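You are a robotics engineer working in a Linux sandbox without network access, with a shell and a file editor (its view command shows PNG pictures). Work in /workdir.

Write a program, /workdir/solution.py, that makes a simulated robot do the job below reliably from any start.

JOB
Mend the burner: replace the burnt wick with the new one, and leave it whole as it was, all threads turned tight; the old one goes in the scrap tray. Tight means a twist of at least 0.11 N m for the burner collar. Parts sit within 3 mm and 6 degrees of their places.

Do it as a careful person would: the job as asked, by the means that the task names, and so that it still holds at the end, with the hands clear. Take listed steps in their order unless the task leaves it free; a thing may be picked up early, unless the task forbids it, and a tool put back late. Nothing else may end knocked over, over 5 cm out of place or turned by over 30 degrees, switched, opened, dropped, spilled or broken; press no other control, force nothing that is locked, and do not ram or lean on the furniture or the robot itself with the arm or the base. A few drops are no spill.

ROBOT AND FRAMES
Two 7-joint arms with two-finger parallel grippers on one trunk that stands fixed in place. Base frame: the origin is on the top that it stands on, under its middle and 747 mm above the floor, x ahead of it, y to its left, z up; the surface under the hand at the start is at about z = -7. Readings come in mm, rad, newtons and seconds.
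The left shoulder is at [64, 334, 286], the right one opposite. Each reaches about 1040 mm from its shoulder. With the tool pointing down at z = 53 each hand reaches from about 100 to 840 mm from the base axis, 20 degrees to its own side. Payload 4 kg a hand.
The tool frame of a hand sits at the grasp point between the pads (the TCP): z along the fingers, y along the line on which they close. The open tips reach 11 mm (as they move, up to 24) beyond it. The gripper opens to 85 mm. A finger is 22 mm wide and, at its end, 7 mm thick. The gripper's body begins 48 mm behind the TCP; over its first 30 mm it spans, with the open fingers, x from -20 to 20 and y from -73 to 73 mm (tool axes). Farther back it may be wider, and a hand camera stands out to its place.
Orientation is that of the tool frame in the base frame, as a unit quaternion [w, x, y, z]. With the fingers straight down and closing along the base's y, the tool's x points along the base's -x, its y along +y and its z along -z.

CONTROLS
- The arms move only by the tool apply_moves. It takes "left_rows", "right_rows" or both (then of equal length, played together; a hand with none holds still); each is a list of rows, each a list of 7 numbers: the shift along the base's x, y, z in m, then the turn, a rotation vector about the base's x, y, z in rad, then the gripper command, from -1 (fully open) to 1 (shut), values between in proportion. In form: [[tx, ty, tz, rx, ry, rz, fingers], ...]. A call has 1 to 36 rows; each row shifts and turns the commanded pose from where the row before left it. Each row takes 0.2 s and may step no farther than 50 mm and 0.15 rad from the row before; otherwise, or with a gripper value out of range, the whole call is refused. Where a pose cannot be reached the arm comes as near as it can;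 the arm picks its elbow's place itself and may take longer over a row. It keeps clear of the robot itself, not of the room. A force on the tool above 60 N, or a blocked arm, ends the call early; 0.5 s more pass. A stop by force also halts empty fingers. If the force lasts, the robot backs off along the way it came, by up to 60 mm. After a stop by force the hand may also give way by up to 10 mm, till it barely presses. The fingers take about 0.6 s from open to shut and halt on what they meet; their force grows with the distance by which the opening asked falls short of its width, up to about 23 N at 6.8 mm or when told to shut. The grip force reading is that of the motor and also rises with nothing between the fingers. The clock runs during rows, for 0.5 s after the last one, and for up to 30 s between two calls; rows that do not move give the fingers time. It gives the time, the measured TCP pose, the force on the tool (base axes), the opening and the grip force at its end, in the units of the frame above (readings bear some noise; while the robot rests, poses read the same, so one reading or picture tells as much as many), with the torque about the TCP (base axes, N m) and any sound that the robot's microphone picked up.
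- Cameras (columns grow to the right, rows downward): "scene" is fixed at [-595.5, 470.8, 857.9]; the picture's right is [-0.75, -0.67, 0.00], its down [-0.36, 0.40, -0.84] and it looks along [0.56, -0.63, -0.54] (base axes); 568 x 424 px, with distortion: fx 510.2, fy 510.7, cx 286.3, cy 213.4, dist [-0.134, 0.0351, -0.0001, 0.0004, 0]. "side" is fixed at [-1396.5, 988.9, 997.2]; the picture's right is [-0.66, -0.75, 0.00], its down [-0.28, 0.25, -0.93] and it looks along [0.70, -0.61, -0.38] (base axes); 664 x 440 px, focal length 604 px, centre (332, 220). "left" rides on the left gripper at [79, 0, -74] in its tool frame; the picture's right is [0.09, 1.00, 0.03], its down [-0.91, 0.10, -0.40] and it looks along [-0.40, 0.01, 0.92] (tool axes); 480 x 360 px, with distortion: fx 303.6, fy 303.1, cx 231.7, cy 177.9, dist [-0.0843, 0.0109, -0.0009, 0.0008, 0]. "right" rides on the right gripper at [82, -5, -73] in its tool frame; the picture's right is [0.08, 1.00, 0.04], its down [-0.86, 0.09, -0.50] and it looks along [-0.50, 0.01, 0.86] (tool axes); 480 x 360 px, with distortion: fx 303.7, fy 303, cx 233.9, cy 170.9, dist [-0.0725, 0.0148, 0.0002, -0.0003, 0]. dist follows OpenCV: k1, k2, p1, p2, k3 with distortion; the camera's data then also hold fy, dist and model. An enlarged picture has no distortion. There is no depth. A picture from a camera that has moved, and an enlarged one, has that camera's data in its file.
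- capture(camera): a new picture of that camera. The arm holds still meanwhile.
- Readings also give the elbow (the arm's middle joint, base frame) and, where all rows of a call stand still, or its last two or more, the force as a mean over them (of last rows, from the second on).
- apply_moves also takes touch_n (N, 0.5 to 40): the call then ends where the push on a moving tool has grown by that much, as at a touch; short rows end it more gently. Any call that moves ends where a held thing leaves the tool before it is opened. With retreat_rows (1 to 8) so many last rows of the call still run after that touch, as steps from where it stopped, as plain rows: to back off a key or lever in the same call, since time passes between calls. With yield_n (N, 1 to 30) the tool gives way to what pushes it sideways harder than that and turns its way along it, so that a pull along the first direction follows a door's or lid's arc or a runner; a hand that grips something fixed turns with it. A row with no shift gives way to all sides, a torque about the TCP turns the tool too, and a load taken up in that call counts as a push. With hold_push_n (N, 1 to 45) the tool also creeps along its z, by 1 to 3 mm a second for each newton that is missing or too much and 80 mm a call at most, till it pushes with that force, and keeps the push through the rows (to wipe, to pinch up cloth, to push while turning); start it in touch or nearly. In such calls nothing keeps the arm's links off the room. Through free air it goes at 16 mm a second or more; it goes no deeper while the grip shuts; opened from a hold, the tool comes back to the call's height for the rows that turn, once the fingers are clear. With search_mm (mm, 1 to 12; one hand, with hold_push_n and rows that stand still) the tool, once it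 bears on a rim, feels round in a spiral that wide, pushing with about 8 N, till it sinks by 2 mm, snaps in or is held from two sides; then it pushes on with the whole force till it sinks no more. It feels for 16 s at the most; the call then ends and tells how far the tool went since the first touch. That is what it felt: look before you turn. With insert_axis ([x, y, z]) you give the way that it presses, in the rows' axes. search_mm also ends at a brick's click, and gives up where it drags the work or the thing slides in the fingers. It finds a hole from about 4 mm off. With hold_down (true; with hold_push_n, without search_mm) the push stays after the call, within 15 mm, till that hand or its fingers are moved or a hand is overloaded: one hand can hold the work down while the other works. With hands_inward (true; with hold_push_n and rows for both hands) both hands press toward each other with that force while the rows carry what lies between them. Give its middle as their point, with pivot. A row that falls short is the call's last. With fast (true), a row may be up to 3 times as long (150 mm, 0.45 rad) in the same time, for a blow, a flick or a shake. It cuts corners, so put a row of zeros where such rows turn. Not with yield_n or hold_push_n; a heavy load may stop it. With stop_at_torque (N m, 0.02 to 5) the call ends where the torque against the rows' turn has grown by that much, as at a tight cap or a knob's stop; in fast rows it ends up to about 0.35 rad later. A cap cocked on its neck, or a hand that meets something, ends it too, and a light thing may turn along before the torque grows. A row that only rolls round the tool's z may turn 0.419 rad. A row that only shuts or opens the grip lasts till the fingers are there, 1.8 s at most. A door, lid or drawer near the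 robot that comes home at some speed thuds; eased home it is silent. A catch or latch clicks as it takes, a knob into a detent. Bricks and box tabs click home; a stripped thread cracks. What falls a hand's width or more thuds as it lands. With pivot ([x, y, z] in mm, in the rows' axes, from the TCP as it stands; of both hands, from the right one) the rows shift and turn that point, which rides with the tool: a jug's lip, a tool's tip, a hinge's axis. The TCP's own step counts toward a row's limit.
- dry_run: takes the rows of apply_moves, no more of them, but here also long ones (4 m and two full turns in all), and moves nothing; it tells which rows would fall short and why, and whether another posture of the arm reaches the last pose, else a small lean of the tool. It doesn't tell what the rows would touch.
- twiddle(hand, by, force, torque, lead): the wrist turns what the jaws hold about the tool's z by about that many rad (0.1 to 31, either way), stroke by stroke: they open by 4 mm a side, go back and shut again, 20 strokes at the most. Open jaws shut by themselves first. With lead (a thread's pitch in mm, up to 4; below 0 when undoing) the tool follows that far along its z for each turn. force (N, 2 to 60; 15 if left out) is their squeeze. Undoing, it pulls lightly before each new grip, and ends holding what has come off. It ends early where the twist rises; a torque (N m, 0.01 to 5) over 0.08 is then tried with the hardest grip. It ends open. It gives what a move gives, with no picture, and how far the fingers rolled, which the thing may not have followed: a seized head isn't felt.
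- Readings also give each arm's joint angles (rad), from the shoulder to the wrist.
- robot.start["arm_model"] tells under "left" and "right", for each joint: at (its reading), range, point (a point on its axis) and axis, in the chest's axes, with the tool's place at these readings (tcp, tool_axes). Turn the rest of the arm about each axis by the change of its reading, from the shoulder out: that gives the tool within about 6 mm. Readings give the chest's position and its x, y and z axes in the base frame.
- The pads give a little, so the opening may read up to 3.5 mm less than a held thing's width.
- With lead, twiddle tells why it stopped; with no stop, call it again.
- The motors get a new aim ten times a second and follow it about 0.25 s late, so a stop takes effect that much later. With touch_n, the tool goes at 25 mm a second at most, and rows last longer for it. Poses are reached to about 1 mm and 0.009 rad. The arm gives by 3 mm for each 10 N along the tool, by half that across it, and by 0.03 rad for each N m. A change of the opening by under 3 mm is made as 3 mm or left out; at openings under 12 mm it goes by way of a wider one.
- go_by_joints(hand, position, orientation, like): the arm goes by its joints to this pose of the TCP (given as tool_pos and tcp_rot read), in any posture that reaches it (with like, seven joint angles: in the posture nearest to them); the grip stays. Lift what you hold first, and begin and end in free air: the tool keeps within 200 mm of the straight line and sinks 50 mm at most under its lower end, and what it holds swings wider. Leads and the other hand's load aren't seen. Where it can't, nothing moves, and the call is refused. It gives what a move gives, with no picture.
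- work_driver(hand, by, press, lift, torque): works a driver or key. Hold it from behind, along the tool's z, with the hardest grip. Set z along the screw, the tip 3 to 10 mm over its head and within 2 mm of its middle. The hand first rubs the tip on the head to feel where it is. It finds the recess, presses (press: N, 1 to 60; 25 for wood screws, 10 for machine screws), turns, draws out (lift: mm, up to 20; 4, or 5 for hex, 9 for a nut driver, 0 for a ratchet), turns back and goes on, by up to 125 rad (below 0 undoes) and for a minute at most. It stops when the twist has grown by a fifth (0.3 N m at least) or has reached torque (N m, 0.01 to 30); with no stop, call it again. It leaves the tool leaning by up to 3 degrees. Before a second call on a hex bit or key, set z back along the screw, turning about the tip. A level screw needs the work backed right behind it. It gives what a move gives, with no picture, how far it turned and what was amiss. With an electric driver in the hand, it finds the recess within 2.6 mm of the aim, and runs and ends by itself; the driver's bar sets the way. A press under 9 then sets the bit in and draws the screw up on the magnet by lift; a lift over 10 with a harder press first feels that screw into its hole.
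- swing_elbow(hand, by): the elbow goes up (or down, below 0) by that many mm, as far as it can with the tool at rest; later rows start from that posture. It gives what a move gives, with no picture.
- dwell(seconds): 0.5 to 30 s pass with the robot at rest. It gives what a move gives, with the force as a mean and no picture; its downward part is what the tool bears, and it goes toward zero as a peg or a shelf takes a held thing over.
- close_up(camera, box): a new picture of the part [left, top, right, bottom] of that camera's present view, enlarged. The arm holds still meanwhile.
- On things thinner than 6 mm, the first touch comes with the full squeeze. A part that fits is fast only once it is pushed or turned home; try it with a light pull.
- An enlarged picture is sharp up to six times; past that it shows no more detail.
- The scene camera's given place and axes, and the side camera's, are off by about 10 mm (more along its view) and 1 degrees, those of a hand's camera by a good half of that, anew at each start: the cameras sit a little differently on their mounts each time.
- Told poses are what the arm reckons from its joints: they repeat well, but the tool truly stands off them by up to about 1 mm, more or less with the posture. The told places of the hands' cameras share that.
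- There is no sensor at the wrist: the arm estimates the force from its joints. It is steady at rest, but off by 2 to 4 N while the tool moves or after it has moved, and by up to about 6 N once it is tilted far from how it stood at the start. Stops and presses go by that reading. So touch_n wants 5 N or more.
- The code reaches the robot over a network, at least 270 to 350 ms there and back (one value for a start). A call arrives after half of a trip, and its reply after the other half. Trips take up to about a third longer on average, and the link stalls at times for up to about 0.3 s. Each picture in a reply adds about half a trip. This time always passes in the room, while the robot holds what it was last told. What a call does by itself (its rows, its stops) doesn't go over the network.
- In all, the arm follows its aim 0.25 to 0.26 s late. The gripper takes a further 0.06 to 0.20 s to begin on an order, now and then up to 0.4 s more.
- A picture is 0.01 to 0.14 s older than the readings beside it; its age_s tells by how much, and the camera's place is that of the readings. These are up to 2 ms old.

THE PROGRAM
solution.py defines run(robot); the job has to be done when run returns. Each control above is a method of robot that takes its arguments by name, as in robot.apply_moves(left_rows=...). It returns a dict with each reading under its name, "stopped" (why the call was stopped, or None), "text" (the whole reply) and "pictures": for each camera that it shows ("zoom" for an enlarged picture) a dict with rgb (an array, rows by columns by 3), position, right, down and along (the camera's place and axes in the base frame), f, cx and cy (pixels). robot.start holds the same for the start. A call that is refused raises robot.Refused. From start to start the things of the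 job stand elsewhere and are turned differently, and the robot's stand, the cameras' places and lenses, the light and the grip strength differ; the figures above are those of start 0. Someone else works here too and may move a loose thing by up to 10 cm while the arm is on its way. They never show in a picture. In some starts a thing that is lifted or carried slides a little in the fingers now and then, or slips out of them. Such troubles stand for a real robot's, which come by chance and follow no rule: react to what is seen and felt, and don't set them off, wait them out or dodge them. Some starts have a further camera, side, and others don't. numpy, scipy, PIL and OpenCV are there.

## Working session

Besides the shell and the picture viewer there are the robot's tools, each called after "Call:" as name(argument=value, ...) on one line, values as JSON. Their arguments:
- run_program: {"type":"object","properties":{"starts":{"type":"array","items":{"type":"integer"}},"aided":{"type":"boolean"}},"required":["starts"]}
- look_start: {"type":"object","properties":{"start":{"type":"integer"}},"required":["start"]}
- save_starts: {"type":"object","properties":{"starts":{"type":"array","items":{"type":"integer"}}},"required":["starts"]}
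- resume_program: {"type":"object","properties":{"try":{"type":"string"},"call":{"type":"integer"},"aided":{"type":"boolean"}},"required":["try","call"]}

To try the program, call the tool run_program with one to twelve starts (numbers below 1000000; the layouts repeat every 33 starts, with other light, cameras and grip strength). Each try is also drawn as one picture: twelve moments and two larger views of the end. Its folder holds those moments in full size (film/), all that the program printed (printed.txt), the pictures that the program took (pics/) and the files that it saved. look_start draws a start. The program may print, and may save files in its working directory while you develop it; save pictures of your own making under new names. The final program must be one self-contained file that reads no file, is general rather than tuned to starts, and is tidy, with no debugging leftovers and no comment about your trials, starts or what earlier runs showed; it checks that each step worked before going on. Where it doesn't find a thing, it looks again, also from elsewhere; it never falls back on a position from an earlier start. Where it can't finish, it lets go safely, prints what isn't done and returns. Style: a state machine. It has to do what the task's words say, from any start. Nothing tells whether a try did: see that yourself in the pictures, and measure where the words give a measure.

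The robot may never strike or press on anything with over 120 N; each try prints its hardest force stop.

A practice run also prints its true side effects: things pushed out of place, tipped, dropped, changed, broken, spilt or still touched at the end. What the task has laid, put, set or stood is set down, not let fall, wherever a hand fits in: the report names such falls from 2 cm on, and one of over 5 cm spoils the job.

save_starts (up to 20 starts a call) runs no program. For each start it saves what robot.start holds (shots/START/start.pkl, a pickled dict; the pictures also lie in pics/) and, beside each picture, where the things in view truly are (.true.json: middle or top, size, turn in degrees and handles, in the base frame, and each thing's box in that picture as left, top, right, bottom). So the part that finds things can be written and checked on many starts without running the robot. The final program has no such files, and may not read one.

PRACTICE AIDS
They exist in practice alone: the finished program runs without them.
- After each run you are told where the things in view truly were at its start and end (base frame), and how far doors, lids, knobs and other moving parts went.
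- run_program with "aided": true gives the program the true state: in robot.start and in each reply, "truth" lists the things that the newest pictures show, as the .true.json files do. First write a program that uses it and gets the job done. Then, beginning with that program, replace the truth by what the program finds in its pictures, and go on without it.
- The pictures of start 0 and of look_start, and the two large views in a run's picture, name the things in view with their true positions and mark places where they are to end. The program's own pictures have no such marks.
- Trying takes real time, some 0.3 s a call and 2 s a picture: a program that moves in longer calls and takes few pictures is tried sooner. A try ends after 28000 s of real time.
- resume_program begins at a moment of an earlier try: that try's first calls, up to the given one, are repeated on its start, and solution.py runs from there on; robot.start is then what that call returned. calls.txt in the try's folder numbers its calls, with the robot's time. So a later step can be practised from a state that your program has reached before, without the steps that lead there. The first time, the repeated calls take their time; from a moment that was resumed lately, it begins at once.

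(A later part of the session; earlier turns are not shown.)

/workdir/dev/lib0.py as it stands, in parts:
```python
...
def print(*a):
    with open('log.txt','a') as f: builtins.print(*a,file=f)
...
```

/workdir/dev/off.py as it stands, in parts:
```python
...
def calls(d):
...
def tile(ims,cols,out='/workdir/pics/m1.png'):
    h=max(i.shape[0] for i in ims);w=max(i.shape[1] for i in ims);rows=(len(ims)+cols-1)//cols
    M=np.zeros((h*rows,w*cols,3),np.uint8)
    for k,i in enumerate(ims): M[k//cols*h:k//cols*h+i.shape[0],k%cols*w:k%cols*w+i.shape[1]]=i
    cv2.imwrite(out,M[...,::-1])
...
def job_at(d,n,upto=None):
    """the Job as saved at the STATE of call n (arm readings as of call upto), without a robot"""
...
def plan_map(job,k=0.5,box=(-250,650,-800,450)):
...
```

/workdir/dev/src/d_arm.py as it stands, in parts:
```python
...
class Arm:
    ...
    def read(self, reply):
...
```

```bash
cd /workdir && cat dev/src/h_hands.py
```

```text
# ---------------------------------------------------------------- handling the parts

# How far down a part the finger tips may go, how wide it is there, and the tool's pitches against its axis, best first.
Grip = collections.namedtuple("Grip", "height width pitches")
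SLEEVE = Grip(74.0, 12.5, (-0.72, -0.6, -0.85, -0.48, -1.0))
GRIPS = {"jar": Grip(20.0, 59.2, (1.05, 1.2, 0.9)), "old wick": SLEEVE, "new wick": SLEEVE,
         "collar": Grip(66.0, 33.0, (0,)), "guard": Grip(76.0, 50.0, (0,)), "cap": Grip(106.0, 13.3, (0,))}
ACROSS = (-1.45, 1.45, -1.15, 1.15, -1.8, 1.8, -2.1, 2.1)
NUDGES = [np.zeros(3)] + [1.2 * heading(a) for a in AZIMUTHS[::4]] + [2.4 * heading(a) for a in AZIMUTHS[1::2]]


def hover(pos, tool):
    """The pose from which the hand comes to a grasp, and to which it draws back."""
    return pos - 45 * tool[:, 2] + 8 * UP, tool


class Hands(Bench):
    """Taking, carrying, fitting and screwing. What the hand holds is kept as a solid in the tool frame."""

    def __init__(self, robot):
        super().__init__(robot)
        self.held = None
        self.handled, self.grip = None, None

    def holder(self, name):
        """The name of the thing that this part belongs to at present."""
        return "jar" if name in self.burner.parts else name

    def part(self, name):
        return self.things[name] if name in self.things else self.burner.made_of(name)

    @property
    def width(self):
        return self.grip.width * self.scale

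    def open_shape(self, grip):
        return np.vstack([HAND, finger_beads(grip.width * self.scale + 20)])

    def rise_for(self, solid):
        """How far a part has to rise to pass over the burner."""
        return max(self.burner.at(70 if solid.tubes == WICK else 98)[2] + 14 - solid.lowest, 5)

    # ---- taking

    def grasp(self, solid, grip, azimuth=0.0, pitch=0.0):
        """The tool's pose for a grasp; the angles are meant in the solid's own frame."""
        tool, depth = solid.frame @ tool_down(azimuth, pitch), np.sign(pitch) * (5 if solid.upright else 9)
        tip = solid.at(grip.height) + solid.frame @ (11 * abs(np.sin(pitch)) * UP + depth * heading(azimuth))
        tip[2] = max(tip[2], self.room.table + 1.5 + 11 * abs(tool[2, 0]))
        return tip - tip_reach(grip.width * self.scale) * tool[:, 2], tool

    def grasps(self, solid, grip, onward):
        """The angles, routes and costs of the ways to grasp a solid and then shift it onward."""
        if solid.upright:
            options = list(itertools.product(AZIMUTHS, grip.pitches))
        else:
            options = [(np.pi * (pitch > 0), pitch) for pitch in grip.pitches]
        poses = [self.grasp(solid, grip, *option) for option in options]
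        routes = [[hover(pos, tool), (pos, tool)] + [(pos + shift, tool) for shift in onward] for pos, tool in poses]
        return options, routes, [0.5 * grip.pitches.index(pitch) for _, pitch in options]

    def seize(self, name, grip, onward):
        """Close the fingers on a part, in a posture from which the arm can make the onward shifts."""
        self.handled, self.grip = name, grip
        arm, width, over_jar = self.arm, self.width, apart(self.part(name).middle, self.burner.origin) < 25
        options, routes, costs = self.grasps(self.part(name), grip, onward)
        arm.grip(width + 20)
        option = options[arm.begin(routes, costs, ignore=[name, "jar"] if over_jar else [name])]
        self.follow(self.holder(name))
        solid = self.part(name)
        pos, tool = self.grasp(solid, grip, *option)
        arm.move(*hover(pos, tool))
        if arm.move(pos + 8 * UP, step=4, touch_n=7) or solid.upright and arm.move(pos, step=2, touch_n=7):
            raise Setback("the fingers met something on their way to the %s" % name)
        if not solid.upright and solid.radius < 20:
            if not arm.move(pos - 18 * UP, step=1, touch_n=5):
                raise Setback("the table was not felt beside the %s" % name)
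            trace("felt", arm.pos - pos, arm.force)
            arm.shift(UP * (pos[2] - self.room.table + tool[2, 2] * tip_reach(arm.gap) - 11 * abs(tool[2, 0])))
        arm.grip(width - 9 if width > 22 else 0)
        trace("grip", name, arm.gap - width)
        if abs(arm.gap - width) > 3.5:
            raise Setback("the fingers did not get the %s" % name)
        self.hold(Solid(solid.parts, solid.origin, solid.scale, solid.frame @ rot_z(option[0] - np.pi * (option[1] > 0))))
        if self.holder(name) != name:
            self.note(self.burner.without(name))
        self.forget(name)

    def take(self, name, grip):
        """Pick a part up. If it is on the burner, make sure that the jar does not come along."""
        arm, fitted, rise = self.arm, self.holder(name) != name, self.rise_for(self.part(name))
        self.seize(name, grip, [rise * UP])
        start = arm.aim
        if fitted:
            arm.move(start + 7 * UP, step=2)
            if self.jar_is_lifted(7):
                arm.move(start - 3 * UP, step=1, touch_n=5)
                self.leave_on_burner()
                raise Stuck("the %s does not come off the jar" % name)
        arm.move(start + rise * UP, step=4)
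        self.check_held()

    def jar_is_lifted(self, height):
        view = self.arm.look_closely(self.burner, 8)
        standing, lifted = (fit(self.burner.moved(up * UP), [view], freedom(0.2 * LEVEL), (1.5, 1, 0.7),
                                [self.in_hand()])[1] for up in (0, height))
        trace("lifted?", "%.2f %.2f" % (standing, lifted))
        return lifted > standing + 0.05

    # ---- carrying

    def hold(self, solid):
        arm = self.arm
        self.held = Solid(solid.parts, (solid.origin - arm.pos) @ arm.tool, solid.scale, arm.tool.T @ solid.frame)
        arm.load = self.held.spheres()

    def in_hand(self):
        arm, held = self.arm, self.held
        return Solid(held.parts, arm.pos + arm.tool @ held.origin, held.scale, arm.tool @ held.frame)

    def check_held(self):
        """See how the part sits in the fingers; it may have slid or turned between them."""
        arm, guess = self.arm, self.in_hand()
        view = arm.look_closely(guess, 8)
        x, y, z = arm.tool.T
        shapes = [guess.moved(0, rot(turn * y), arm.pos + 16 * z) for turn in np.linspace(-0.4, 0.4, 11)]
        free = freedom([2 * x, 0.5 * y, 2 * z], [0.04 * y])
        solid, support = fit(guess, [view], free)
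        for shape in search(view, shapes, 14, 4, np.array([x, z])):
            rival = fit(shape, [view], free)
            if rival[1] > support + 0.05:
                solid, support = rival
        trace("held", view, solid, support, (solid.middle - guess.middle) @ arm.tool, rotvec(solid.frame @ guess.frame.T) @ y, guess)
        if support < 0.4:
            raise Setback("the %s does not sit in the fingers as it should" % guess.parts[0])
        self.hold(solid)

    def pose_for(self, goal):
        """The tool's pose that brings the held part to the goal."""
        tool = goal.frame @ self.held.frame.T
        return goal.origin - tool @ self.held.origin, tool

    def carry(self, goals, costs, rise, ignore=()):
        """Bring the held part so high over the best of the goals, and give that goal."""
        arm, poses = self.arm, [self.pose_for(goal) for goal in goals]
        routes = [[(pos + rise * UP, tool), (pos + 4 * UP, tool), hover(pos, tool)] for pos, tool in poses]
        costs = [cost + 0.5 * norm(rotvec(tool @ arm.tool.T)) for cost, (_, tool) in zip(costs, poses)]
        goal = goals[arm.begin(routes, costs, self.open_shape(self.grip), ignore)]
        self.check_held()
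        pos, tool = self.pose_for(goal)
        arm.move(pos + rise * UP, tool)
        return goal

    # ---- putting down

    def lose_hold(self):
        self.note(self.in_hand())
        self.held, self.arm.load = None, np.zeros((0, 4))

    def draw_back(self):
        arm = self.arm
        arm.grip(self.width + 20)
        arm.shift(4 * UP)
        arm.move(hover(arm.aim, arm.aim_tool)[0], step=12)

    def leave_on_burner(self):
        self.lose_hold()
        self.forget(self.handled)
        self.note(self.burner.made_of(*self.burner.parts, self.handled))
        self.draw_back()

    def set_down(self, goal):
        """Lower the held part till it bears on what is under the goal, let go of it and see that it stays."""
        arm, pos = self.arm, self.pose_for(goal)[0]
        near = np.r_[pos[:2], min(pos[2] + 10, arm.aim[2])]
        if arm.move(near, step=4, touch_n=7):
            arm.shift(3 * UP)
        if not arm.touch_down(pos, 14):
            raise Setback("nothing was felt under the %s" % self.handled)
        trace("down", goal.parts, arm.pos - pos, arm.force)
        if arm.pos[2] > pos[2] + 14:
            raise Setback("something lies where the %s was to go" % self.handled)
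        self.lose_hold()
        self.note(goal)
        self.draw_back()
        return self.follow(self.handled)

    def set_aside(self, arms=None):
        """Put the held part on a free spot of the table that these arms reach. A wick is laid, the rest is stood."""
        lying = self.held.tubes == WICK
        options = list(itertools.product(self.free_spots(arms or [self.arm], 40 if lying else 25), AZIMUTHS[::2]))
        if not options:
            raise Setback("there is no free spot for the %s" % self.handled)
        goals = [self.resting([self.handled], place, azimuth, lying) for (place, _), azimuth in options]
        self.set_down(self.carry(goals, [cost for (_, cost), _ in options], self.rise_for(goals[0])))

    def fit_on(self):
        """Put the held part in its place on the burner. Where it stops short, feel round for the way in."""
        arm, name, thread = self.arm, self.handled, 3.5 * (self.handled == "collar")
        goals = [Solid([name], self.burner.origin, self.scale, rot_z(azimuth)) for azimuth in AZIMUTHS]
        goal = self.carry(goals, np.zeros(len(goals)), self.rise_for(goals[0]), ignore=["jar"])
        self.check_burner_stayed()
        pos = self.pose_for(goal)[0]
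        for nudge in NUDGES:
            arm.move(np.r_[(pos + nudge)[:2], arm.aim[2]])
            arm.touch_down(pos + nudge + thread * UP, 5 + thread)
            trace("fit", name, nudge, arm.pos - pos, arm.force)
            if arm.pos[2] < pos[2] + thread + 3.5:
                self.leave_on_burner()
                return
            arm.shift(4 * UP)
            self.check_held()
            pos = self.pose_for(goal)[0]
        raise Setback("the %s would not go into its place" % name)

    def check_burner_stayed(self):
        view = self.arm.look_closely(self.burner, 8)
        seen, support = fit(self.burner, [view], freedom(3 * LEVEL), others=[self.in_hand()], in_view=0.1)
        trace("examine", view, seen, support)
        if support < 0.33 or apart(seen.middle, self.burner.middle) > 4:
            raise Setback("the burner is not where it was")

    def look_for_on_burner(self, name):
        """See from above the burner whether the part is on it. It belongs to it only if it sits in its place."""
        rest = self.burner.without(name)
        solid = self.on_burner(name, self.arm.look_closely(rest.made_of(name).moved(8 * UP), 14))
        off = solid and solid.middle - rest.made_of(name).middle
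        if solid and norm(off[:2]) < 6 and -2.5 < off[2] < (6 if name == "collar" else 2.5) and solid.axis[2] > 0.997:
            self.forget(name)
            self.note(rest.made_of(*rest.parts, name))
        else:
            self.note(rest)
            self.note(solid or self.things.get(name, rest.made_of(name)))
        return solid

    # ---- the collar's thread

    def plan_strokes(self, arm, burner, way):
        """The longest stroke on the collar that the arm has good room for, its first posture and pose; or None."""
        pos, plans = self.grasp(burner, GRIPS["collar"])[0], []
        for length in (4.7, 3.6, 2.4, 1.6, 1.0):
            routes = [[hover(pos, tool_down(a))] + [(pos, tool_down(a + way * length * k / 2)) for k in range(3)]
                      + [hover(pos, tool_down(a + way * length))] for a in AZIMUTHS]
            choice = arm.choose(routes, np.zeros(len(routes)), self.open_shape(GRIPS["collar"]), ["jar"])
            if choice:
                plans.append((choice[2] + 4 / length, length, choice[1], routes[choice[0]][0]))
        return min(plans, key=lambda plan: plan[0], default=None)

    def strokes(self, angle):
        """Split a turn into strokes. For each, grip the collar anew by its sides and give the stroke's angle."""
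        arm, self.handled, self.grip = self.arm, "collar", GRIPS["collar"]
        plan = self.plan_strokes(arm, self.burner, np.sign(angle))
        if plan is None:
            raise OutOfReach("the %s arm has no room to turn the collar" % arm.name)
        arm.grip(self.width + 20)
        arm.travel(*plan[2:])
        count = int(np.ceil(abs(angle) / plan[1]))
        for stroke in range(count):
            if stroke:
                self.draw_back()
                arm.roll(-angle / count)
            self.follow("jar")
            pos = self.grasp(self.burner, self.grip)[0]
            arm.move(np.r_[pos[:2], arm.aim[2]])
            if arm.move(pos, step=4, touch_n=7):
                raise Setback("the fingers met something on their way to the collar")
            arm.grip(0)
            if abs(arm.gap - self.width) > 3.5:
                raise Setback("the fingers did not get the collar")
            yield angle / count
            trace("stroke", arm)
        self.draw_back()

    def spin_collar(self, angle):
        """Turn the collar by its sides, pressing the jar on the table so that it stays."""
        arm, start = self.arm, 0.4 * (angle > 0)
        for stroke in self.strokes(angle):
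            if start:
                arm.roll(start, wait=3, hold_push_n=12)
            arm.roll(stroke - start, wait=3, hold_push_n=6 if angle > 0 else 8)
            arm.roll(0, wait=4, hold_push_n=1)
            arm.aim, start = np.r_[arm.aim[:2], arm.pos[2]], 0

    def press_collar(self, force, angle):
        """Press the finger tips on the collar's top and turn; that gives more twist than a grip on its sides."""
        arm, gap, self.handled, self.grip = self.arm, 12.5 * self.scale + 4, "collar", GRIPS["collar"]
        top = self.burner.at(75) + tip_reach(gap) * UP
        arm.grip(gap + 12)
        arm.begin([[hover(top, tool_down(a)), (top, tool_down(a)), (top, tool_down(a + angle)),
                    hover(top, tool_down(a + angle))] for a in AZIMUTHS], np.zeros(len(AZIMUTHS)), ignore=["jar"])
        self.follow("jar")
        top = self.burner.at(75) + tip_reach(gap) * UP
        arm.move(top + 8 * UP, step=8)
        arm.grip(gap)
        if not arm.move(top - 8 * UP, step=0.6, touch_n=5):
            raise Setback("the collar was not felt")
        trace("top", arm.pos[2] - top[2], arm.force)
        arm.roll(angle, wait=8, step=0.1, hold_push_n=force)
        trace("stroke", arm)
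        arm.opening += 6
        arm.shift(15 * UP, step=2)
        arm.aim = np.r_[arm.aim[:2], arm.pos[2]]
        self.draw_back()

    def turn_burner(self, angle, place):
        """Lift the burner a little by its tight collar, turn it and stand it on the place."""
        arm = self.arm
        for stroke in self.strokes(angle):
            shift = (place - self.burner.origin) * [1, 1, 0]
            arm.shift(5 * UP, step=2)
            arm.roll(stroke)
            arm.shift(shift, step=3, touch_n=7)
            arm.shift(-12 * UP, step=1, touch_n=6)
            self.note(self.burner.moved(shift))
        self.follow("jar")
```

```bash
cd /workdir && cat dev/src/i_job.py
```

```text
# ---------------------------------------------------------------- the job

class Job(Hands):
    """The state machine. Each state is a method that does its step, checks it and gives the next state."""

    TRIES = 4

    def __init__(self, robot):
        super().__init__(robot)
        self.fitter = self.arm
        self.drawn = np.zeros(3)
        self.first_place, self.first_label = None, None

    def run(self):
        state, visits, trouble = self.make_room, collections.Counter(), None
        while state:
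            if visits[state] == self.TRIES:
                self.give_up(state, trouble or "it had to be done over too often")
                return
            for arm in self.arms:
                arm.whim = np.clip(visits[state] - 1, 0, 3)
            visits[state] += 1
            try:
                if trouble:
                    self.recover()
                trace("state", self, state.__name__)
                state, trouble = state(), None
            except (Setback, self.arm.robot.Refused) as setback:
                trace("SETBACK", state.__name__, str(setback)[:90])
                trouble = setback
        print("The burner is mended and the burnt wick lies in the scrap tray.")

    # ---- states

    def make_room(self):
        for arm in self.arms:
            arm.grip(85)
            arm.move(np.r_[arm.aim[:2], max(arm.aim[2], 390)])
        self.arms[1].park()
        return self.look_round

    def look_round(self):
        self.survey()
        return self.measure

    def measure(self):
        self.work_with(min(self.arms, key=lambda arm: abs(apart(arm.chain.foot, self.burner.origin) - 470)))
        self.locate_tray()
        self.locate("new wick")
        self.look_about()
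        self.look_for_room()
        return self.choose_arm

    def choose_arm(self):
        self.get_at_burner()
        self.work_with(self.arm_for_tray())
        return self.lay_new_wick_ready

    def lay_new_wick_ready(self):
        self.work_with(self.fitter)
        if not self.plan_grasp(self.fitter, "new wick", SLEEVE):
            self.bring_within_reach("new wick", self.fitter, SLEEVE)
        return self.take_cap_off

    def take_cap_off(self):
        self.remove("cap")
        return self.take_guard_off

    def take_guard_off(self):
        self.remove("guard")
        return self.unscrew_collar

    def unscrew_collar(self):
        self.work_with(self.fitter)
        if self.first_place is None:
            self.first_place, self.first_label = self.burner.origin, self.find_label()
        self.spin_collar(15.5)
        return self.take_collar_off

    def take_collar_off(self):
        try:
            self.remove("collar")
        except Stuck:
            if self.collar_is_down():
                self.press_collar(28, 1.5)
            self.spin_collar(9)
            raise
        return self.scrap_old_wick

    def scrap_old_wick(self):
        self.scrap()
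        return self.put_new_wick_in

    def put_new_wick_in(self):
        self.install("new wick")
        return self.put_collar_on

    def put_collar_on(self):
        self.install("collar")
        return self.run_collar_down

    def run_collar_down(self):
        if "collar" not in self.burner.parts:
            return self.put_collar_on
        self.work_with(self.fitter)
        for angle in (-13.5, -4.5, -7):
            self.spin_collar(angle)
            if self.collar_is_down():
                return self.tighten_collar
        self.spin_collar(15.5)
        self.remove("collar")
        return self.put_collar_on

    def tighten_collar(self):
        """Under this push the table holds the jar against twice the twist asked, so the collar is tight once the jar
        turns along."""
        self.work_with(self.fitter)
        after = self.find_label()
        for _ in range(6):
            self.press_collar(23, -1.5)
            before, after = after, self.find_label()
            if None not in (before, after) and wrap(before - after) > 0.25:
                break
        else:
            print("The collar is turned down hard, but the jar was not seen to turn with it.")
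        return self.turn_burner_back

    def turn_burner_back(self):
        self.work_with(self.fitter)
        label = self.find_label()
        angle = 0.0 if None in (label, self.first_label) else wrap(self.first_label - label)
        self.turn_burner(angle or 0.01, self.first_place)
        return self.put_guard_on

    def put_guard_on(self):
        self.install("guard")
        return self.put_cap_on

    def put_cap_on(self):
        self.install("cap")
        return self.put_burner_back

    def put_burner_back(self):
        if norm(self.drawn) > 5:
            self.slide_burner(-self.drawn)
        return self.check_work

    def check_work(self):
        self.locate_tray()
        self.locate("old wick")
        self.scrap()
        self.locate("jar")
        self.find_again("guard")
        self.find_again("cap")
        return self.clear_hands if len(self.burner.parts) == len(WHOLE) else self.put_guard_on

    def clear_hands(self):
        self.arm.park()

    # ---- steps that states share

    def work_with(self, arm):
        self.use(arm)
        if not arm.calibrated:
            arm.grip(85)
            self.calibrate()

    def get_at_burner(self):
        """Settle which arm works on the burner. If neither can, slide the burner to where one can."""
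        plans = [(self.plan_strokes(arm, self.burner, 1), arm) for arm in self.arms]
        plans = [(plan[0] - 1.5 * arm.calibrated, arm) for plan, arm in plans if plan]
        trace("arms", [(round(cost, 1), arm.name) for cost, arm in plans])
        if plans:
            self.fitter = min(plans, key=lambda plan: plan[0])[1]
            return
        for distance, azimuth, arm in itertools.product((25, 40, 60, 85, 115), AZIMUTHS, self.arms):
            shift, beyond = distance * heading(azimuth), self.burner.origin + max(distance, 85) * heading(azimuth)
            if (280 < apart(self.burner.origin + shift, arm.chain.foot) < 690 and (apart(self.bare, beyond) < 6).any()
                    and self.plan_strokes(arm, self.burner.moved(shift), 1)):
                self.fitter = arm
                self.slide_burner(shift)
                return
        raise OutOfReach("neither arm can get at the burner")

    def slide_burner(self, shift):
        self.work_with(self.fitter)
        self.seize("jar", GRIPS["jar"], [4 * UP, shift + 4 * UP])
        goal = self.in_hand().moved(shift)
        self.arm.shift(4 * UP, step=2)
        start = self.arm.aim
        try:
            if self.arm.shift(shift, step=3, touch_n=8):
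                raise Setback("the burner met something")
        finally:
            self.drawn += (self.arm.aim - start) * [1, 1, 0]
        self.set_down(goal)

    def collar_is_down(self):
        self.follow("jar")
        collar = self.look_for_on_burner("collar")
        if "collar" not in self.burner.parts:
            raise Setback("the collar does not sit on the jar's neck")
        return collar.origin[2] < self.room.table + 1

    def remove(self, name):
        if self.part(name).lowest > self.room.table + 20:
            self.work_with(self.fitter)
            self.take(name, GRIPS[name])
            self.set_aside()

    def fetch(self, name, arm=None):
        """Pick a part up so that it can be stood and laid. If it lies badly for that, move it first."""
        arm, grip = arm or self.fitter, GRIPS[name]
        if not self.part(name).upright:
            grip = grip._replace(pitches=SLEEVE.pitches)
        self.work_with(arm)
        try:
            self.take(name, grip)
        except OutOfReach:
            if name not in self.things:
                raise
            self.come_clear()
            self.bring_within_reach(name, arm, grip)
            self.work_with(arm)
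            self.take(name, grip)

    def plan_grasp(self, arm, name, grip):
        return arm.choose(*self.grasps(self.things[name], grip, [80 * UP])[1:], self.open_shape(grip), [name])

    def any_grip(self, name):
        """Put an arm to work that can at least move the part, and give the grip for it."""
        solid = self.things[name]
        grips = [GRIPS[name]._replace(pitches=(0, 0.35, -0.35, 0.7, -0.7) if solid.upright else ACROSS + SLEEVE.pitches)]
        if solid.tubes == WICK:
            grips += [Grip(32.0, 7.0, ACROSS), Grip(12.0, 7.0, ACROSS)]
        for arm in sorted(self.arms, key=lambda arm: max(abs(apart(arm.chain.foot, solid.middle) - 470), 230)):
            self.work_with(arm)
            self.locate(name)
            self.use(arm)
            plans = [(plan[2] + k, grip) for k, grip in enumerate(grips) if (plan := self.plan_grasp(arm, name, grip))]
            if plans:
                return min(plans)[1]
        raise OutOfReach("neither arm can get at the %s" % name)

    def bring_within_reach(self, name, arm, grip):
        first_grip = self.any_grip(name)
        lying, shape = not self.things[name].upright, self.open_shape(grip)
        goals, routes, costs = [], [], []
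        for (place, cost), azimuth in itertools.product(self.free_spots({arm, self.arm}, 40), AZIMUTHS[::2]):
            goals.append(self.resting([name], place, azimuth, lying))
            routes.append(self.grasps(goals[-1], grip, [80 * UP])[1][0])
            costs.append(cost)
        good = []
        while len(good) < 8 and (choice := arm.choose(routes, costs, shape, [name])):
            good.append((goals.pop(choice[0]), choice[2]))
            del routes[choice[0]], costs[choice[0]]
        if not good:
            raise OutOfReach("there is no better place for the %s" % name)
        self.take(name, first_grip)
        good = [(goal.moved(0, rot_z(turn)), cost) for goal, cost in good for turn in ([0] if lying else AZIMUTHS[::2])]
        self.set_down(self.carry(*zip(*good), 80))

    def ways_to_lie_in_tray(self):
        """Goals for the old wick, with costs. Its foot lies near the rim, which leaves room for the hand."""
        goals, tray = [], self.tray
        for azimuth in AZIMUTHS:
            places = tray.middle + np.arange(16)[:, None] * heading(azimuth)
            inside = tray.depth(places + 43 * self.scale * heading(azimuth)) > 12
            goals.append(self.resting(["old wick"], places[max(inside.sum() - 1, 0)], azimuth, lying=True))
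        return goals, 1.5 * np.abs(np.sin(AZIMUTHS - tray.azimuth))

    def arm_for_tray(self):
        goals, costs = self.ways_to_lie_in_tray()
        routes = [self.grasps(goal, SLEEVE, [60 * UP])[1][0] for goal in goals]
        arms = sorted(self.arms, key=lambda arm: arm is not self.fitter)
        return next((arm for arm in arms if arm.choose(routes, costs, self.open_shape(SLEEVE), ["old wick"])), self.fitter)

    def scrap(self):
        wick = self.part("old wick")
        if wick.upright or self.tray.depth(np.array([wick.at(wick.foot), wick.at(wick.top)])).min() < 0:
            arm = self.arm_for_tray()
            if wick.upright and arm is not self.fitter:
                self.fetch("old wick")
                self.set_aside(self.arms)
            self.fetch("old wick", arm)
            self.lay_in_tray()

    def lay_in_tray(self):
        goal = self.carry(*self.ways_to_lie_in_tray(), 45)
        self.check_tray_under(goal, self.arm.look(), [self.in_hand()])
        view = self.set_down(goal)
        self.check_tray_under(self.things["old wick"], view, [self.things["old wick"]])

    def check_tray_under(self, wick, view, others):
        points = wick.place(np.array([[0, side, z] for side in (-22, -14, 14, 22) for z in range(12, 99, 5)]))
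        points = points[view.sees(points, others)]
        red = (view.sample(view.tint("red", 1), points) > self.tray.level).sum() / max(len(points), 20)
        trace("red", red * 100, len(points))
        if red < 0.85:
            raise Setback("the tray is not under the old wick")

    def install(self, name):
        if name not in self.burner.parts:
            self.fetch(name)
            self.fit_on()
            self.follow("jar")
            self.look_for_on_burner(name)
            if name not in self.burner.parts:
                raise Setback("the %s does not sit in its place" % name)

    # ---- setbacks

    def come_clear(self):
        """Lift the hand off the work, with the part if it still has one."""
        arm = self.arm
        if self.held and (self.handled == "jar" or abs(arm.gap - self.width) > 4):
            if self.handled == "jar":
                arm.shift(-6 * UP, step=1, touch_n=5)
            self.lose_hold()
        if self.held:
            arm.shift(self.rise_for(self.in_hand()) * UP, step=5)
        elif self.handled and arm.aim[2] < self.room.table + 150:
            self.draw_back()
        if not self.held:
            arm.grip(85)

    def recover(self):
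        """Get the hand free, and find the things again that the failed step had to do with."""
        self.come_clear()
        if not self.tray or "jar" not in self.things:
            return
        name = self.handled if self.handled != "jar" else None
        rest, before = self.burner.without(name).parts, self.burner.origin
        self.locate("jar", *({rest, (*rest, name)} - {self.burner.parts} if name and not self.held else ()))
        if self.first_place is not None and apart(self.burner.origin, before) > 15:
            self.first_place = self.burner.origin
        if not any(arm.calibrated for arm in self.arms):
            return
        if name and not self.held:
            self.find_again(name)
        if name == "old wick":
            self.locate_tray()
        self.look_about()
        self.look_for_room()
        if self.held:
            self.set_aside()
        self.get_at_burner()

    def find_again(self, name):
        if apart(self.part(name).middle, self.burner.origin) < 45:
            self.look_at_burner()
            if self.look_for_on_burner(name):
                return
        self.locate(name)

    def look_at_burner(self):
        self.work_with(self.fitter)
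        options = list(itertools.product(AZIMUTHS, (0, -0.3, 0.3, -0.6, 0.6)))
        routes = [[(self.burner.at(90) - 90 * tool_down(*option)[:, 2], tool_down(*option))] for option in options]
        self.arm.begin(routes, [5 * abs(pitch) for _, pitch in options])

    def give_up(self, state, why):
        try:
            self.come_clear()
            if self.held:
                self.set_aside()
            self.arm.park()
        except (Setback, self.arm.robot.Refused):
            pass
        print("Not done: %s, and all that follows (%s)." % (state.__name__.replace("_", " "), why))


def run(robot):
    Job(robot).run()
```

```bash
cd /workdir && cat dev/off.py dev/trace.py dev/rec.py dev/from.sh dev/sum.py dev/mkres.py dev/build.sh; ls; ls runs 2>/dev/null | tail -20
```

```text
"""offline helpers: exec the sections, load recordings"""
import glob,pickle,sys,time,os,json
for _f in sorted(glob.glob('/workdir/dev/src/*.py')): exec(compile(open(_f).read(),_f,'exec'))
np.set_printoptions(precision=2,suppress=True,linewidth=220)
class FakeArm:
    def __init__(s,r,h):
        s.name=h;s.pos=np.array(r[h+'_tool_pos'],float);s.tool=Rotation.from_quat(np.roll(r[h+'_tcp_rot'],-1)).as_matrix();s.gap=r[h+'_finger_gap'];s.mount=np.zeros(6)
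def calls(d):
    C=pickle.load(open(d+'/record.pkl','rb'))
    files=sorted((f for f in glob.glob(d+'/pics/*.png') if not os.path.basename(f).startswith('000_')),key=lambda f:int(os.path.basename(f).split('_')[0]))
    i=0
    for n,(name,k,r) in enumerate(C):
        if isinstance(r,dict) and r.get('pictures'):
            for c,p in r['pictures'].items():
                if n==0: p['file']=f'{d}/pics/000_{c}.png'
                else: p['file']=files[i];i+=1;assert p['file'].endswith(c+'.png'),(p['file'],c)
    return C
def views(d):
    out=[];state={};T={}
    for n,(name,k,r) in enumerate(calls(d)):
        if not isinstance(r,dict): continue
        state.update(r)
        for t in r.get('truth') or []: T[t['name']]=t
        if n and r.get('pictures') and k['camera'] in('left','right'):
            p=dict(list(r['pictures'].values())[0]);p['rgb']=cv2.imread(p['file'])[...,::-1]
            v=View(p,FakeArm(state,k['camera']));v.hand=k['camera'];v.zoomed=name=='close_up';v.n=n;v.truth=dict(T);v.state=dict(state);v.file=p['file'];out.append(v)
    return out
def tile(ims,cols,out='/workdir/pics/m1.png'):
    h=max(i.shape[0] for i in ims);w=max(i.shape[1] for i in ims);rows=(len(ims)+cols-1)//cols
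    M=np.zeros((h*rows,w*cols,3),np.uint8)
    for k,i in enumerate(ims): M[k//cols*h:k//cols*h+i.shape[0],k%cols*w:k%cols*w+i.shape[1]]=i
    cv2.imwrite(out,M[...,::-1])
def label(im,t,y=12,c=(255,255,0)):
    cv2.putText(im,str(t),(3,y),0,.42,(0,0,0),3);cv2.putText(im,str(t),(3,y),0,.42,c,1);return im
def topmap(P,k=0.5):
    im=np.zeros((int(1100*k),int(1700*k),3),np.uint8);P=P[np.argsort(P[:,2])]
    u=((700-P[:,1])*k).astype(int);v=((850-P[:,0])*k).astype(int);ok=(u>=0)&(u<im.shape[1])&(v>=0)&(v<im.shape[0])
    col=cv2.applyColorMap((np.sqrt(np.clip(P[:,2]+10,0,330)/330)*255).astype('uint8')[:,None],cv2.COLORMAP_TURBO)[:,0,::-1]
    im[v[ok],u[ok]]=col[ok];return cv2.dilate(im,np.ones((2,2)))
def draw(v,solids,k=1,crop=None,gamma=.7,others=(),t=None,size=None):
    im=(255*(v.rgb/255)**gamma).astype('uint8');o=np.zeros(2)
    if crop:
        c=v.project(solids[0].middle);h=crop*v.f/norm(solids[0].middle-v.pos);k=size/2/h;o=c-h
        im=cv2.warpAffine(im,np.array([[k,0,-k*o[0]],[0,k,-k*o[1]]]),(size,size),flags=cv2.INTER_CUBIC)
    elif k!=1: im=cv2.warpAffine(im,np.array([[k,0,0],[0,k,0.]]),tuple((v.size*k).astype(int)),flags=cv2.INTER_CUBIC)
    for s,col in zip(solids,[(0,255,0),(0,255,255),(255,0,255),(255,255,0)]*9):
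        P=s.place(s.outline(v,5*norm(s.middle-v.pos)/v.f/k)[0])
        for p in (v.project(P[v.sees(P,others)])-o)*k:
            x,y=np.round(p).astype(int)
            if 0<=x<im.shape[1] and 0<=y<im.shape[0]: im[y,x]=col
    return label(im,t) if t else im
def true_jar(v,parts=('jar','collar','guard','cap')):
    T=v.truth;z0=T['burner jar']['foot_top_z'][0]
    S=np.mean([T['burner jar']['size'][2]/70,T['burner jar']['size'][1]/60,T['new wick']['size'][2]/85.7])
    return Solid(parts,np.r_[T['burner jar']['centre'][:2],z0],S)
def trace(*a): pass
def fits(d):
    """the traced fits of a run, each with its view (as corrected then) and solid"""
    V={v.n:v for v in views(d)};F=pickle.load(open(d+'/fits.pkl','rb'))
    for f in F:
        v=f['view']=V[f['call']];v.pos,v.axes=f['pos'],f['axes'];f['solid']=Solid(*f['solid']);f['guess']=f['guess'] and Solid(*f['guess']);f['run']=d
    return {f['pic']:f for f in F}
def job_at(d,n,upto=None):
    """the Job as saved at the STATE of call n (arm readings as of call upto), without a robot"""
    import types
    C=pickle.load(open(d+'/record.pkl','rb'));S=pickle.load(open(f'{d}/s{n:03d}.pkl','rb'));last={}
    for c in C[:(upto or n)+1]:
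        if isinstance(c[2],dict): last.update(c[2])
    start=C[0][2]
    for p in start['pictures'].values(): p['rgb']=np.zeros((360,480,3),'uint8')
    job=Job(types.SimpleNamespace(start=start,Refused=KeyError));r=job.room;A={a.name:a for a in job.arms}
    job.arms=[A[a[0]] for a in S['arms']]
    for m,a in zip(job.arms,S['arms']):
        _,m.mount,m.calibrated,m.aim,m.aim_tool,m.opening,m.load=a;m.read(last)
    vars(job).update(S['plain']);vars(job).update({k:A[v] for k,v in S['armrefs'].items()})
    vars(job.top).update(S['top']);vars(r.indoors).update(S['indoors']);r.table=S['table'];r.set_points(S['points']);r.unseen=S['unseen'].astype(float)
    for t in S['things'].values(): job.note(Solid(*t))
    job.held=S['held'] and Solid(*S['held']);job.tray=S['tray'] and Tray(*S['tray']);return job
def why(job,shape,pos,tool,ignore=()):
    """which obstacle is nearest to the hand in this pose"""
    r=job.room;s=carried(shape,pos[None],tool[None])[0]
    o={'table/unseen':s[:,2]-r.table-r.unseen_height(s)-s[:,3],'wall':r.indoors.depth(s)-s[:,3],'points':r.tree.query(s[:,:3])[0]-s[:,3],'mast':room_between(s,MAST)}
    o.update({k:room_between(s,v) for k,v in r.solids.items() if k not in('left','right',*job.arm.own,*ignore)})
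    k=min(o,key=lambda k:o[k].min());i=o[k].argmin()
    return '%s %.0f'%(k,o[k].min())+(' %s'%r.points[r.tree.query(s[i,:3])[1]].round() if k=='points' else '')+' bead%s'%shape[i].round().astype(int).tolist()
def states(d,name=''): return [int(l.split()[0][1:]) for l in open(d+'/log.txt') if 'STATE '+name in l]
def plan_map(job,k=0.5,box=(-250,650,-800,450)):
    r=job.room;H,W=int((box[1]-box[0])*k),int((box[3]-box[2])*k)
    G=np.stack(np.meshgrid(box[1]-np.arange(H)/k,box[3]-np.arange(W)/k,[0.],indexing='ij'),-1)[:,:,0]
    im=np.zeros((H,W,3),np.uint8);u=r.unseen_height(G);im[u>10]=(45,45,45);im[u>100]=(90,0,90);im[r.indoors.depth(G)<0]=(110,60,0)
    px=lambda p:(int((box[3]-p[1])*k),int((box[1]-p[0])*k))
    for p in job.bare: cv2.circle(im,px(p),1,(0,70,0),-1)
    P=r.points[np.argsort(r.points[:,2])];col=cv2.applyColorMap((np.sqrt(np.clip(P[:,2]+10,0,330)/330)*255).astype('uint8')[:,None],cv2.COLORMAP_TURBO)[:,0,::-1]
    for p,c in zip(P,col): cv2.circle(im,px(p),1,c.tolist(),-1)
    for s in np.vstack([MAST]+[v for n,v in r.solids.items()]):
        if s[2]<200: cv2.circle(im,px(s),int(s[3]*k),(200,200,200),1)
    cv2.polylines(im,[np.array([px(c) for c in job.top.corners])],True,(0,160,160));return im


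# ================= dev tracing (not part of the final program)
TN={'jar':'burner jar','old wick':'burnt wick','new wick':'new wick','collar':'burner collar','guard':'wind guard','cap':'snuffer cap'}
NPIC=[0];REL=[0.0]
def t_err(s):
    t=REC.T.get(TN[s.parts[0]])
    if not t: return ''
    return 'err %s tilt %s/%.0f'%(np.round(s.made_of(s.parts[0]).middle-t['centre'],1),t.get('tilt'),np.degrees(np.arccos(min(s.axis[2],1))))
def t_draw(v,s,text):
    im=(255*(v.rgb/255)**.7).astype('uint8');k=320/im.shape[1];im=cv2.resize(im,None,fx=k,fy=k,interpolation=cv2.INTER_AREA)
    P=s.place(s.outline(v,5*norm(s.middle-v.pos)/v.f/k)[0]) if isinstance(s,Solid) else s
    for p in (v.project(P[v.sees(P)])+.5)*k-.5:
        x,y=np.round(p).astype(int)
        if 0<=x<im.shape[1] and 0<=y<im.shape[0]: im[y,x]=(0,255,0)
    NPIC[0]+=1;text='%d %s'%(NPIC[0],text)
    cv2.putText(im,text,(3,12),0,.42,(0,0,0),3);cv2.putText(im,text,(3,12),0,.42,(255,255,0),1)
    cv2.imwrite('d%03d.jpg'%NPIC[0],im[...,::-1]);return 'd%d'%NPIC[0]
FITS=[]
def t_keep(kind,v,s,u,g=None):
    p=lambda s:(s.parts,s.origin,s.scale,s.frame)
    FITS.append(dict(kind=kind,call=len(REC.calls)-1,pic=NPIC[0],pos=v.pos,axes=v.axes,solid=p(s),guess=g and p(g),u=u,truth=REC.T.get(TN[s.parts[0]])));pickle.dump(FITS,open('fits.pkl','wb'))
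def trace(kind,*a):
    n='#%d'%(len(REC.calls)-1)
    if kind=='examine':
        v,s,u=a;log(n,' see',s.parts[0],len(s.parts),np.round(s.middle),'%.2f'%u,t_err(s),t_draw(v,s,'%s %.2f'%(s.parts[0],u)));t_keep(kind,v,s,u)
    elif kind in('held','on'):
        v,s,u,d,t,g=a;log(n,'',kind,s.parts[0],'%.2f'%u,np.round(d,1),'%.1f'%np.degrees(t),t_err(s),t_draw(v,s,kind+' %.2f'%u));t_keep(kind,v,s,u,g)
    elif kind=='calibrate':
        log(n,' cal',a[0]*[1,1,1,1e3,1e3,1e3],'S %.3f'%a[1].scale,'rms %.2f'%a[2],t_err(a[1]))
    elif kind=='spots':
        v,sp=a;log(n,' spots',np.round([c for p,c in sp],1),t_draw(v,np.array([p+(20-k*1.5)*heading(z) for k,(p,c) in enumerate(sp) for z in np.arange(60)/9.5]).reshape(-1,3),'spots'))
    elif kind=='stroke':
        m=a[0];j,c=REC.T.get('burner jar'),REC.T.get('burner collar')
        log(n,' stroke',np.round(m.pos,1),'F',m.force,'Tz',m.torque[2],'gap',m.gap,*(('| jar',j['centre'],j['yaw'],'col',c['foot_top_z'],c['tilt'],'rel',(c['yaw']-j['yaw']+180)%360-180) if j and c else ()))
    elif kind=='label':
        j=REC.T.get('burner jar');log(n,' label %.2f'%a[0].max(),a[0].argmax(),'err',j and (a[0].argmax()-j['yaw']-90)%360-180)
    elif kind=='state':
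        log(n,'STATE',a[1],a[0].arm.name,'t',a[0].arm.reply['time'],'cpu %.0f'%_time.process_time())
        t_save(a[0],a[1])
    else: log(n,'',kind,*[np.round(x,1) if isinstance(x,(float,np.ndarray)) else x for x in a])
def t_save(job,state):
    p=lambda s:s and (s.parts,s.origin,s.scale,s.frame)
    r=job.room
    d=dict(state=state,things={k:p(s) for k,s in job.things.items()},held=p(job.held),tray=job.tray and tuple(job.tray),top=vars(job.top),indoors=vars(r.indoors),table=r.table,points=r.points,unseen=r.unseen.astype('f2'),
        arms=[(m.name,m.mount,m.calibrated,m.aim,m.aim_tool,m.opening,m.load) for m in job.arms],
        plain={k:v for k,v in vars(job).items() if isinstance(v,(int,float,np.ndarray,str,bool,type(None))) and k not in('held','tray')},armrefs={k:v.name for k,v in vars(job).items() if isinstance(v,Arm)})
    pickle.dump(d,open('s%03d.pkl'%(len(REC.calls)-1),'wb'))


# ================= dev recorder (not part of the final program)
import pickle, builtins, traceback, time as _time
np.set_printoptions(precision=2, suppress=True, linewidth=220)
def log(*a):
    with open('log.txt', 'a') as f: builtins.print(*a, file=f)
class Recorder:
    def __init__(s, robot):
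        s._r = robot; s.Refused = robot.Refused; s.start = robot.start; s.calls = [('start', {}, s.strip(robot.start))]; s.T = {}
        s.note(robot.start)
    def strip(s, r):
        r = dict(r)
        if r.get('pictures'): r['pictures'] = {k: {a: b for a, b in v.items() if a != 'rgb'} for k, v in r['pictures'].items()}
        return r
    def note(s, r):
        for t in r.get('truth') or []: s.T[t['name']] = t
    def __getattr__(s, name):
        f = getattr(s._r, name)
        def call(**k):
            try: r = f(**k)
            except s.Refused as e:
                s.calls.append((name, k, str(e))); log('  REFUSED', name, str(e)[:200]); raise
            s.calls.append((name, k, s.strip(r))); s.note(r)
            return r
        return call
    def save(s):
        pickle.dump(s.calls, open('record.pkl', 'wb'))
_inner_run = run
def run(robot):
    global REC
    REC = Recorder(robot)
    try: _inner_run(REC)
    except Exception:
        log(traceback.format_exc()); print('CRASH', traceback.format_exc()[-300:])
    finally:
        REC.save(); log('cpu', _time.process_time())
#!/bin/sh
# from.sh RUN START PATTERN N : N traced lines from the first match on
grep '^#' /workdir/runs/$(printf %03d $1)_start$2/log.txt | grep -m1 -A${4:-20} "$3" | sed 's/  */ /g; s/\[ /[/g; s/\. / /g; s/\.]/]/g; s/ tilt 0\/0//' | cut -c1-150
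"""sum.py RUN [starts]: setbacks, nudges and weakest ratings per start"""
import sys,glob,re
for d in sorted(glob.glob(f'/workdir/runs/{int(sys.argv[1]):03d}_start*')):
    if sys.argv[2:] and d.split('start')[1] not in sys.argv[2:]: continue
    L=[l.split() for l in open(d+'/log.txt')];low={}
    for l in L:
        if len(l)>3 and l[1] in('held','on'):
            u=float(next(x for x in l[2:] if re.fullmatch(r'\d\.\d\d',x)));low[l[1]]=min(low.get(l[1],(9,)),(u,l[-1]))
    fits=[l[2] for l in L if l[1:2]==['fit']]
    print(d.split('/')[-1][4:],'fits',''.join(f[0] if f!='collar' else 'o' for f in fits),'presses',sum(l[1:2]==['top'] for l in L),*[f'{k} {v[0]} {v[1]}' for k,v in low.items()],'cpu',L[-1][-1][:4])
    last=None
    for l in L:
        if l[1:2]==['SETBACK'] or 'Error' in ' '.join(l):
            t=' '.join(l[2:])[:85];print('   ',l[0],t if t!=last else '"');last=t
"""mkres.py RUN START CALL [state] -> dev/res.py (build with it after trace.py; then resume_program try=RUN_startN call=CALL)"""
import sys,pickle,zlib,base64
d=f'/workdir/runs/{int(sys.argv[1]):03d}_start{sys.argv[2]}';n=int(sys.argv[3])
C=pickle.load(open(d+'/record.pkl','rb'));S=pickle.load(open(f'{d}/s{n:03d}.pkl','rb'))
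if len(sys.argv)>4: S['state']=sys.argv[4]
last={}
for c in C[:n+1]:
    if isinstance(c[2],dict): last.update(c[2])
blob=base64.b64encode(zlib.compress(pickle.dumps((C[0][2],last,S))))
open('/workdir/dev/res.py','w').write('''

import zlib,base64
def _inner_run(robot):
    start,last,S=pickle.loads(zlib.decompress(base64.b64decode(%r)))
    for p in start['pictures'].values(): p['rgb']=np.zeros((360,480,3),'uint8')
    robot.start=start;job=Job(robot);r=job.room;A={a.name:a for a in job.arms}
    job.arms=[A[a[0]] for a in S['arms']]
    for m,a in zip(job.arms,S['arms']):
        _,m.mount,m.calibrated,m.aim,m.aim_tool,m.opening,m.load=a;m.read(last)
    vars(job).update(S['plain']);vars(job).update({k:A[v] for k,v in S['armrefs'].items()})
    vars(job.top).update(S['top']);vars(r.indoors).update(S['indoors']);r.table=S['table'];r.set_points(S['points']);r.unseen=S['unseen'].astype(float)
    for t in S['things'].values(): job.note(Solid(*t))
    job.held=S['held'] and Solid(*S['held']);job.tray=S['tray'] and Tray(*S['tray'])
    job.make_room=getattr(job,S['state']);job.run()
'''%blob)
print(S['state'],C[n][0],'refused before:',sum(isinstance(c[2],str) for c in C[:n+1]),'t',last['time'])
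#!/bin/sh
cd /workdir; cat dev/src/*.py "$@" > solution.py; python -m py_compile solution.py
__pycache__
bak
dev
mont.py
pics
runs
shots
solution.py
start0
tab.py
032_start20
032_start25
033_start0
033_start11
033_start12
033_start17
033_start19
033_start21
033_start5
033_start9
034_start0
034_start11
034_start15
034_start16
034_start18
034_start26
034_start31
034_start4
034_start6
034_start7
```

```bash
cd /workdir && python dev/sum.py 34; dev/from.sh 34 0 "STATE lay_new" 40; nproc
```

```text
start0 fits  presses 0 cpu 140.
    #193 lay_new_wick_ready there is no free way for the left arm
    #226 "
    #258 "
    #293 "
start11 fits nogc presses 6 held 0.56 d46 on 0.78 d54 cpu 311.
    #522 tighten_collar stopped in row 2 (left hand): the held thing left the tool; the comman
    #713 check_work the old wick is not where it was
    #810 "
start15 fits  presses 0 held 0.63 d56 cpu 453.
    #203 unscrew_collar there is no free way for the left arm
    #404 put_new_wick_in stopped (left hand): the held thing left the tool; the commanded pose
    #530 put_new_wick_in the new wick is not where it was
    #587 "
    #840 put_new_wick_in the new wick is nowhere to be seen
start16 fits  presses 0 held 0.56 d16 on 0.77 d21 cpu 79.0
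    #164 take_cap_off the fingers did not get the cap
    #192 "
    #222 "
    #252 "
start18 fits nogc presses 3 held 0.72 d58 on 0.81 d62 cpu 186.
    #308 take_collar_off the collar does not come off the jar
    #564 put_guard_on the guard is not where it was
start26 fits nogc presses 6 held 0.49 d44 on 0.72 d48 cpu 225.
    #530 check_work the old wick is not where it was
start31 fits nogc presses 4 held 0.66 d64 on 0.81 d68 cpu 182.
    #551 tighten_collar the jar is not where it was
start4 fits nogc presses 6 held 0.49 d55 on 0.73 d59 cpu 166.
    #66 measure there is no free way for the right arm
start6 fits nogc presses 1 held 0.46 d43 on 0.71 d46 cpu 135.
start7 fits nogc presses 1 held 0.59 d40 on 0.67 d43 cpu 140.
#147 STATE lay_new_wick_ready left t 174.5 cpu 57
#151 see jar 5 [50 -184 53] 0.77 err [4.8 4.7 -0.1] d15
#154 see jar 5 [39 -187 53] 0.71 err [-6.5 2 -0 ] d16
#157 see jar 5 [48 -195 53] 0.70 err [3 -5.8 -0 ] d17
#160 see jar 5 [49 -194 53] 0.71 err [3.6 -4.8 -0.2] d18
#163 see jar 5 [40 -188 53] 0.56 err [-5.5 1.1 -0.2] d19
#167 see jar 5 [49 -184 53] 0.71 err [3.9 5.2 -0.2] d20
#172 see jar 5 [41 -184 53] 0.55 err [-4.1 5.4 -0.2] d21
#174 see jar 5 [43 -184 53] 0.69 err [-2.3 5.4 -0.1] d22
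#177 see jar 5 [44 -195 53] 0.68 err [-1.1 -6.4 -0.2] d23
#177 cal [6.16 0.36 3.19 -5.04 -1.66 9.53] S 0.998 rms 0.24 err [0 0 0.2]
#189 see new wick 1 [-10 -545 3] 0.52 err [-0.8 -0.7 0.5] tilt 82/82 d24
#193 SETBACK lay_new_wick_ready there is no free way for the left arm
#202 see jar 5 [45 -189 53] 0.74 err [-0 0.3 0.2] d25
#209 arms [(np.float64(1.0), 'left')]
#209 STATE lay_new_wick_ready left t 455.3 cpu 89
#222 see new wick 1 [-10 -545 3] 0.49 err [-0.6 -0.6 0.5] tilt 82/82 d26
#226 SETBACK lay_new_wick_ready there is no free way for the left arm
#235 see jar 5 [45 -189 53] 0.74 err [-0.2 -0 0.2] d27
#242 arms [(np.float64(1.7), 'left')]
#242 STATE lay_new_wick_ready left t 528.2 cpu 108
#255 see new wick 1 [-10 -545 3] 0.56 err [-0.9 -0.8 0.5] tilt 82/82 d28
#258 SETBACK lay_new_wick_ready there is no free way for the left arm
#267 see jar 5 [45 -189 53] 0.81 err [-0.2 -0 0.2] d29
#275 arms [(np.float64(1.9), 'left')]
#275 STATE lay_new_wick_ready left t 606.0 cpu 130
#288 see new wick 1 [-10 -545 3] 0.52 err [-0.7 -0.6 0.5] tilt 82/82 d30
#293 SETBACK lay_new_wick_ready there is no free way for the left arm
2
```

```bash
cd /workdir && cat > dev/o1.py <<'E'
exec(open('/workdir/dev/off.py').read())
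d='runs/034_start0';C=calls(d)
for n in range(177,195):
    name,k,r=C[n];print(n,name,k.get('hand') or k.get('camera') or list(k)[0],np.round(k.get('position',[])),np.round(k.get('like',[]),1))
job=job_at(d,209,226)
job=job_at(d,242);print([ (a.name,a.q) for a in job.arms])
tile([plan_map(job,0.6,(-450,650,-950,650)),cv2.imread(d+'/pics/000_scene.png')[...,::-1]],2)
E
python dev/o1.py
```

```text
177 close_up right [] []
178 go_by_joints right [390. -83. 296.] [-0.4 -0.2 -0.9  2.3 -0.9  0.3  2.1]
179 go_by_joints right [ 502. -289.  332.] [-0.7 -0.2 -0.8  2.3 -1.4 -0.   1.7]
180 go_by_joints right [ 399. -526.  292.] [-1.  -0.1 -0.7  2.4 -2.  -0.4  1.3]
181 go_by_joints right [ 178. -552.  213.] [-1.2 -0.1 -0.6  2.4 -2.6 -0.8  0.8]
182 go_by_joints right [  60. -544.  226.] [-1.5 -0.  -0.5  2.2 -2.8 -1.1  0.9]
183 apply_moves right_rows [] []
184 capture right [] []
185 apply_moves right_rows [] []
186 capture right [] []
187 apply_moves right_rows [] []
188 capture right [] []
189 close_up right [] []
190 go_by_joints right [ 219. -589.  312.] [-0.9 -0.3 -0.5  2.3 -2.3 -0.9  0.9]
191 go_by_joints right [ 536. -401.  751.] [-0.3 -0.3 -0.3  1.8 -1.6 -0.4  0.6]
192 go_by_joints right [ 344. -127. 1089.] [ 0.4 -0.3 -0.2  1.2 -0.8 -0.   0.3]
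193 go_by_joints right [ 134. -212. 1229.] [ 1.  -0.3  0.   0.6  0.   0.4  0. ]
194 go_by_joints left [ 221. -235.  751.] [ 1.1 -0.  -0.3  1.2  0.1  0.6 -0.1]
[('left', array([ 1.24,  0.1 , -0.42,  1.56,  0.07,  1.22, -0.09])), ('right', array([ 1.01, -0.33, -0.01,  0.59,  0.03,  0.41, -0.02]))]
```

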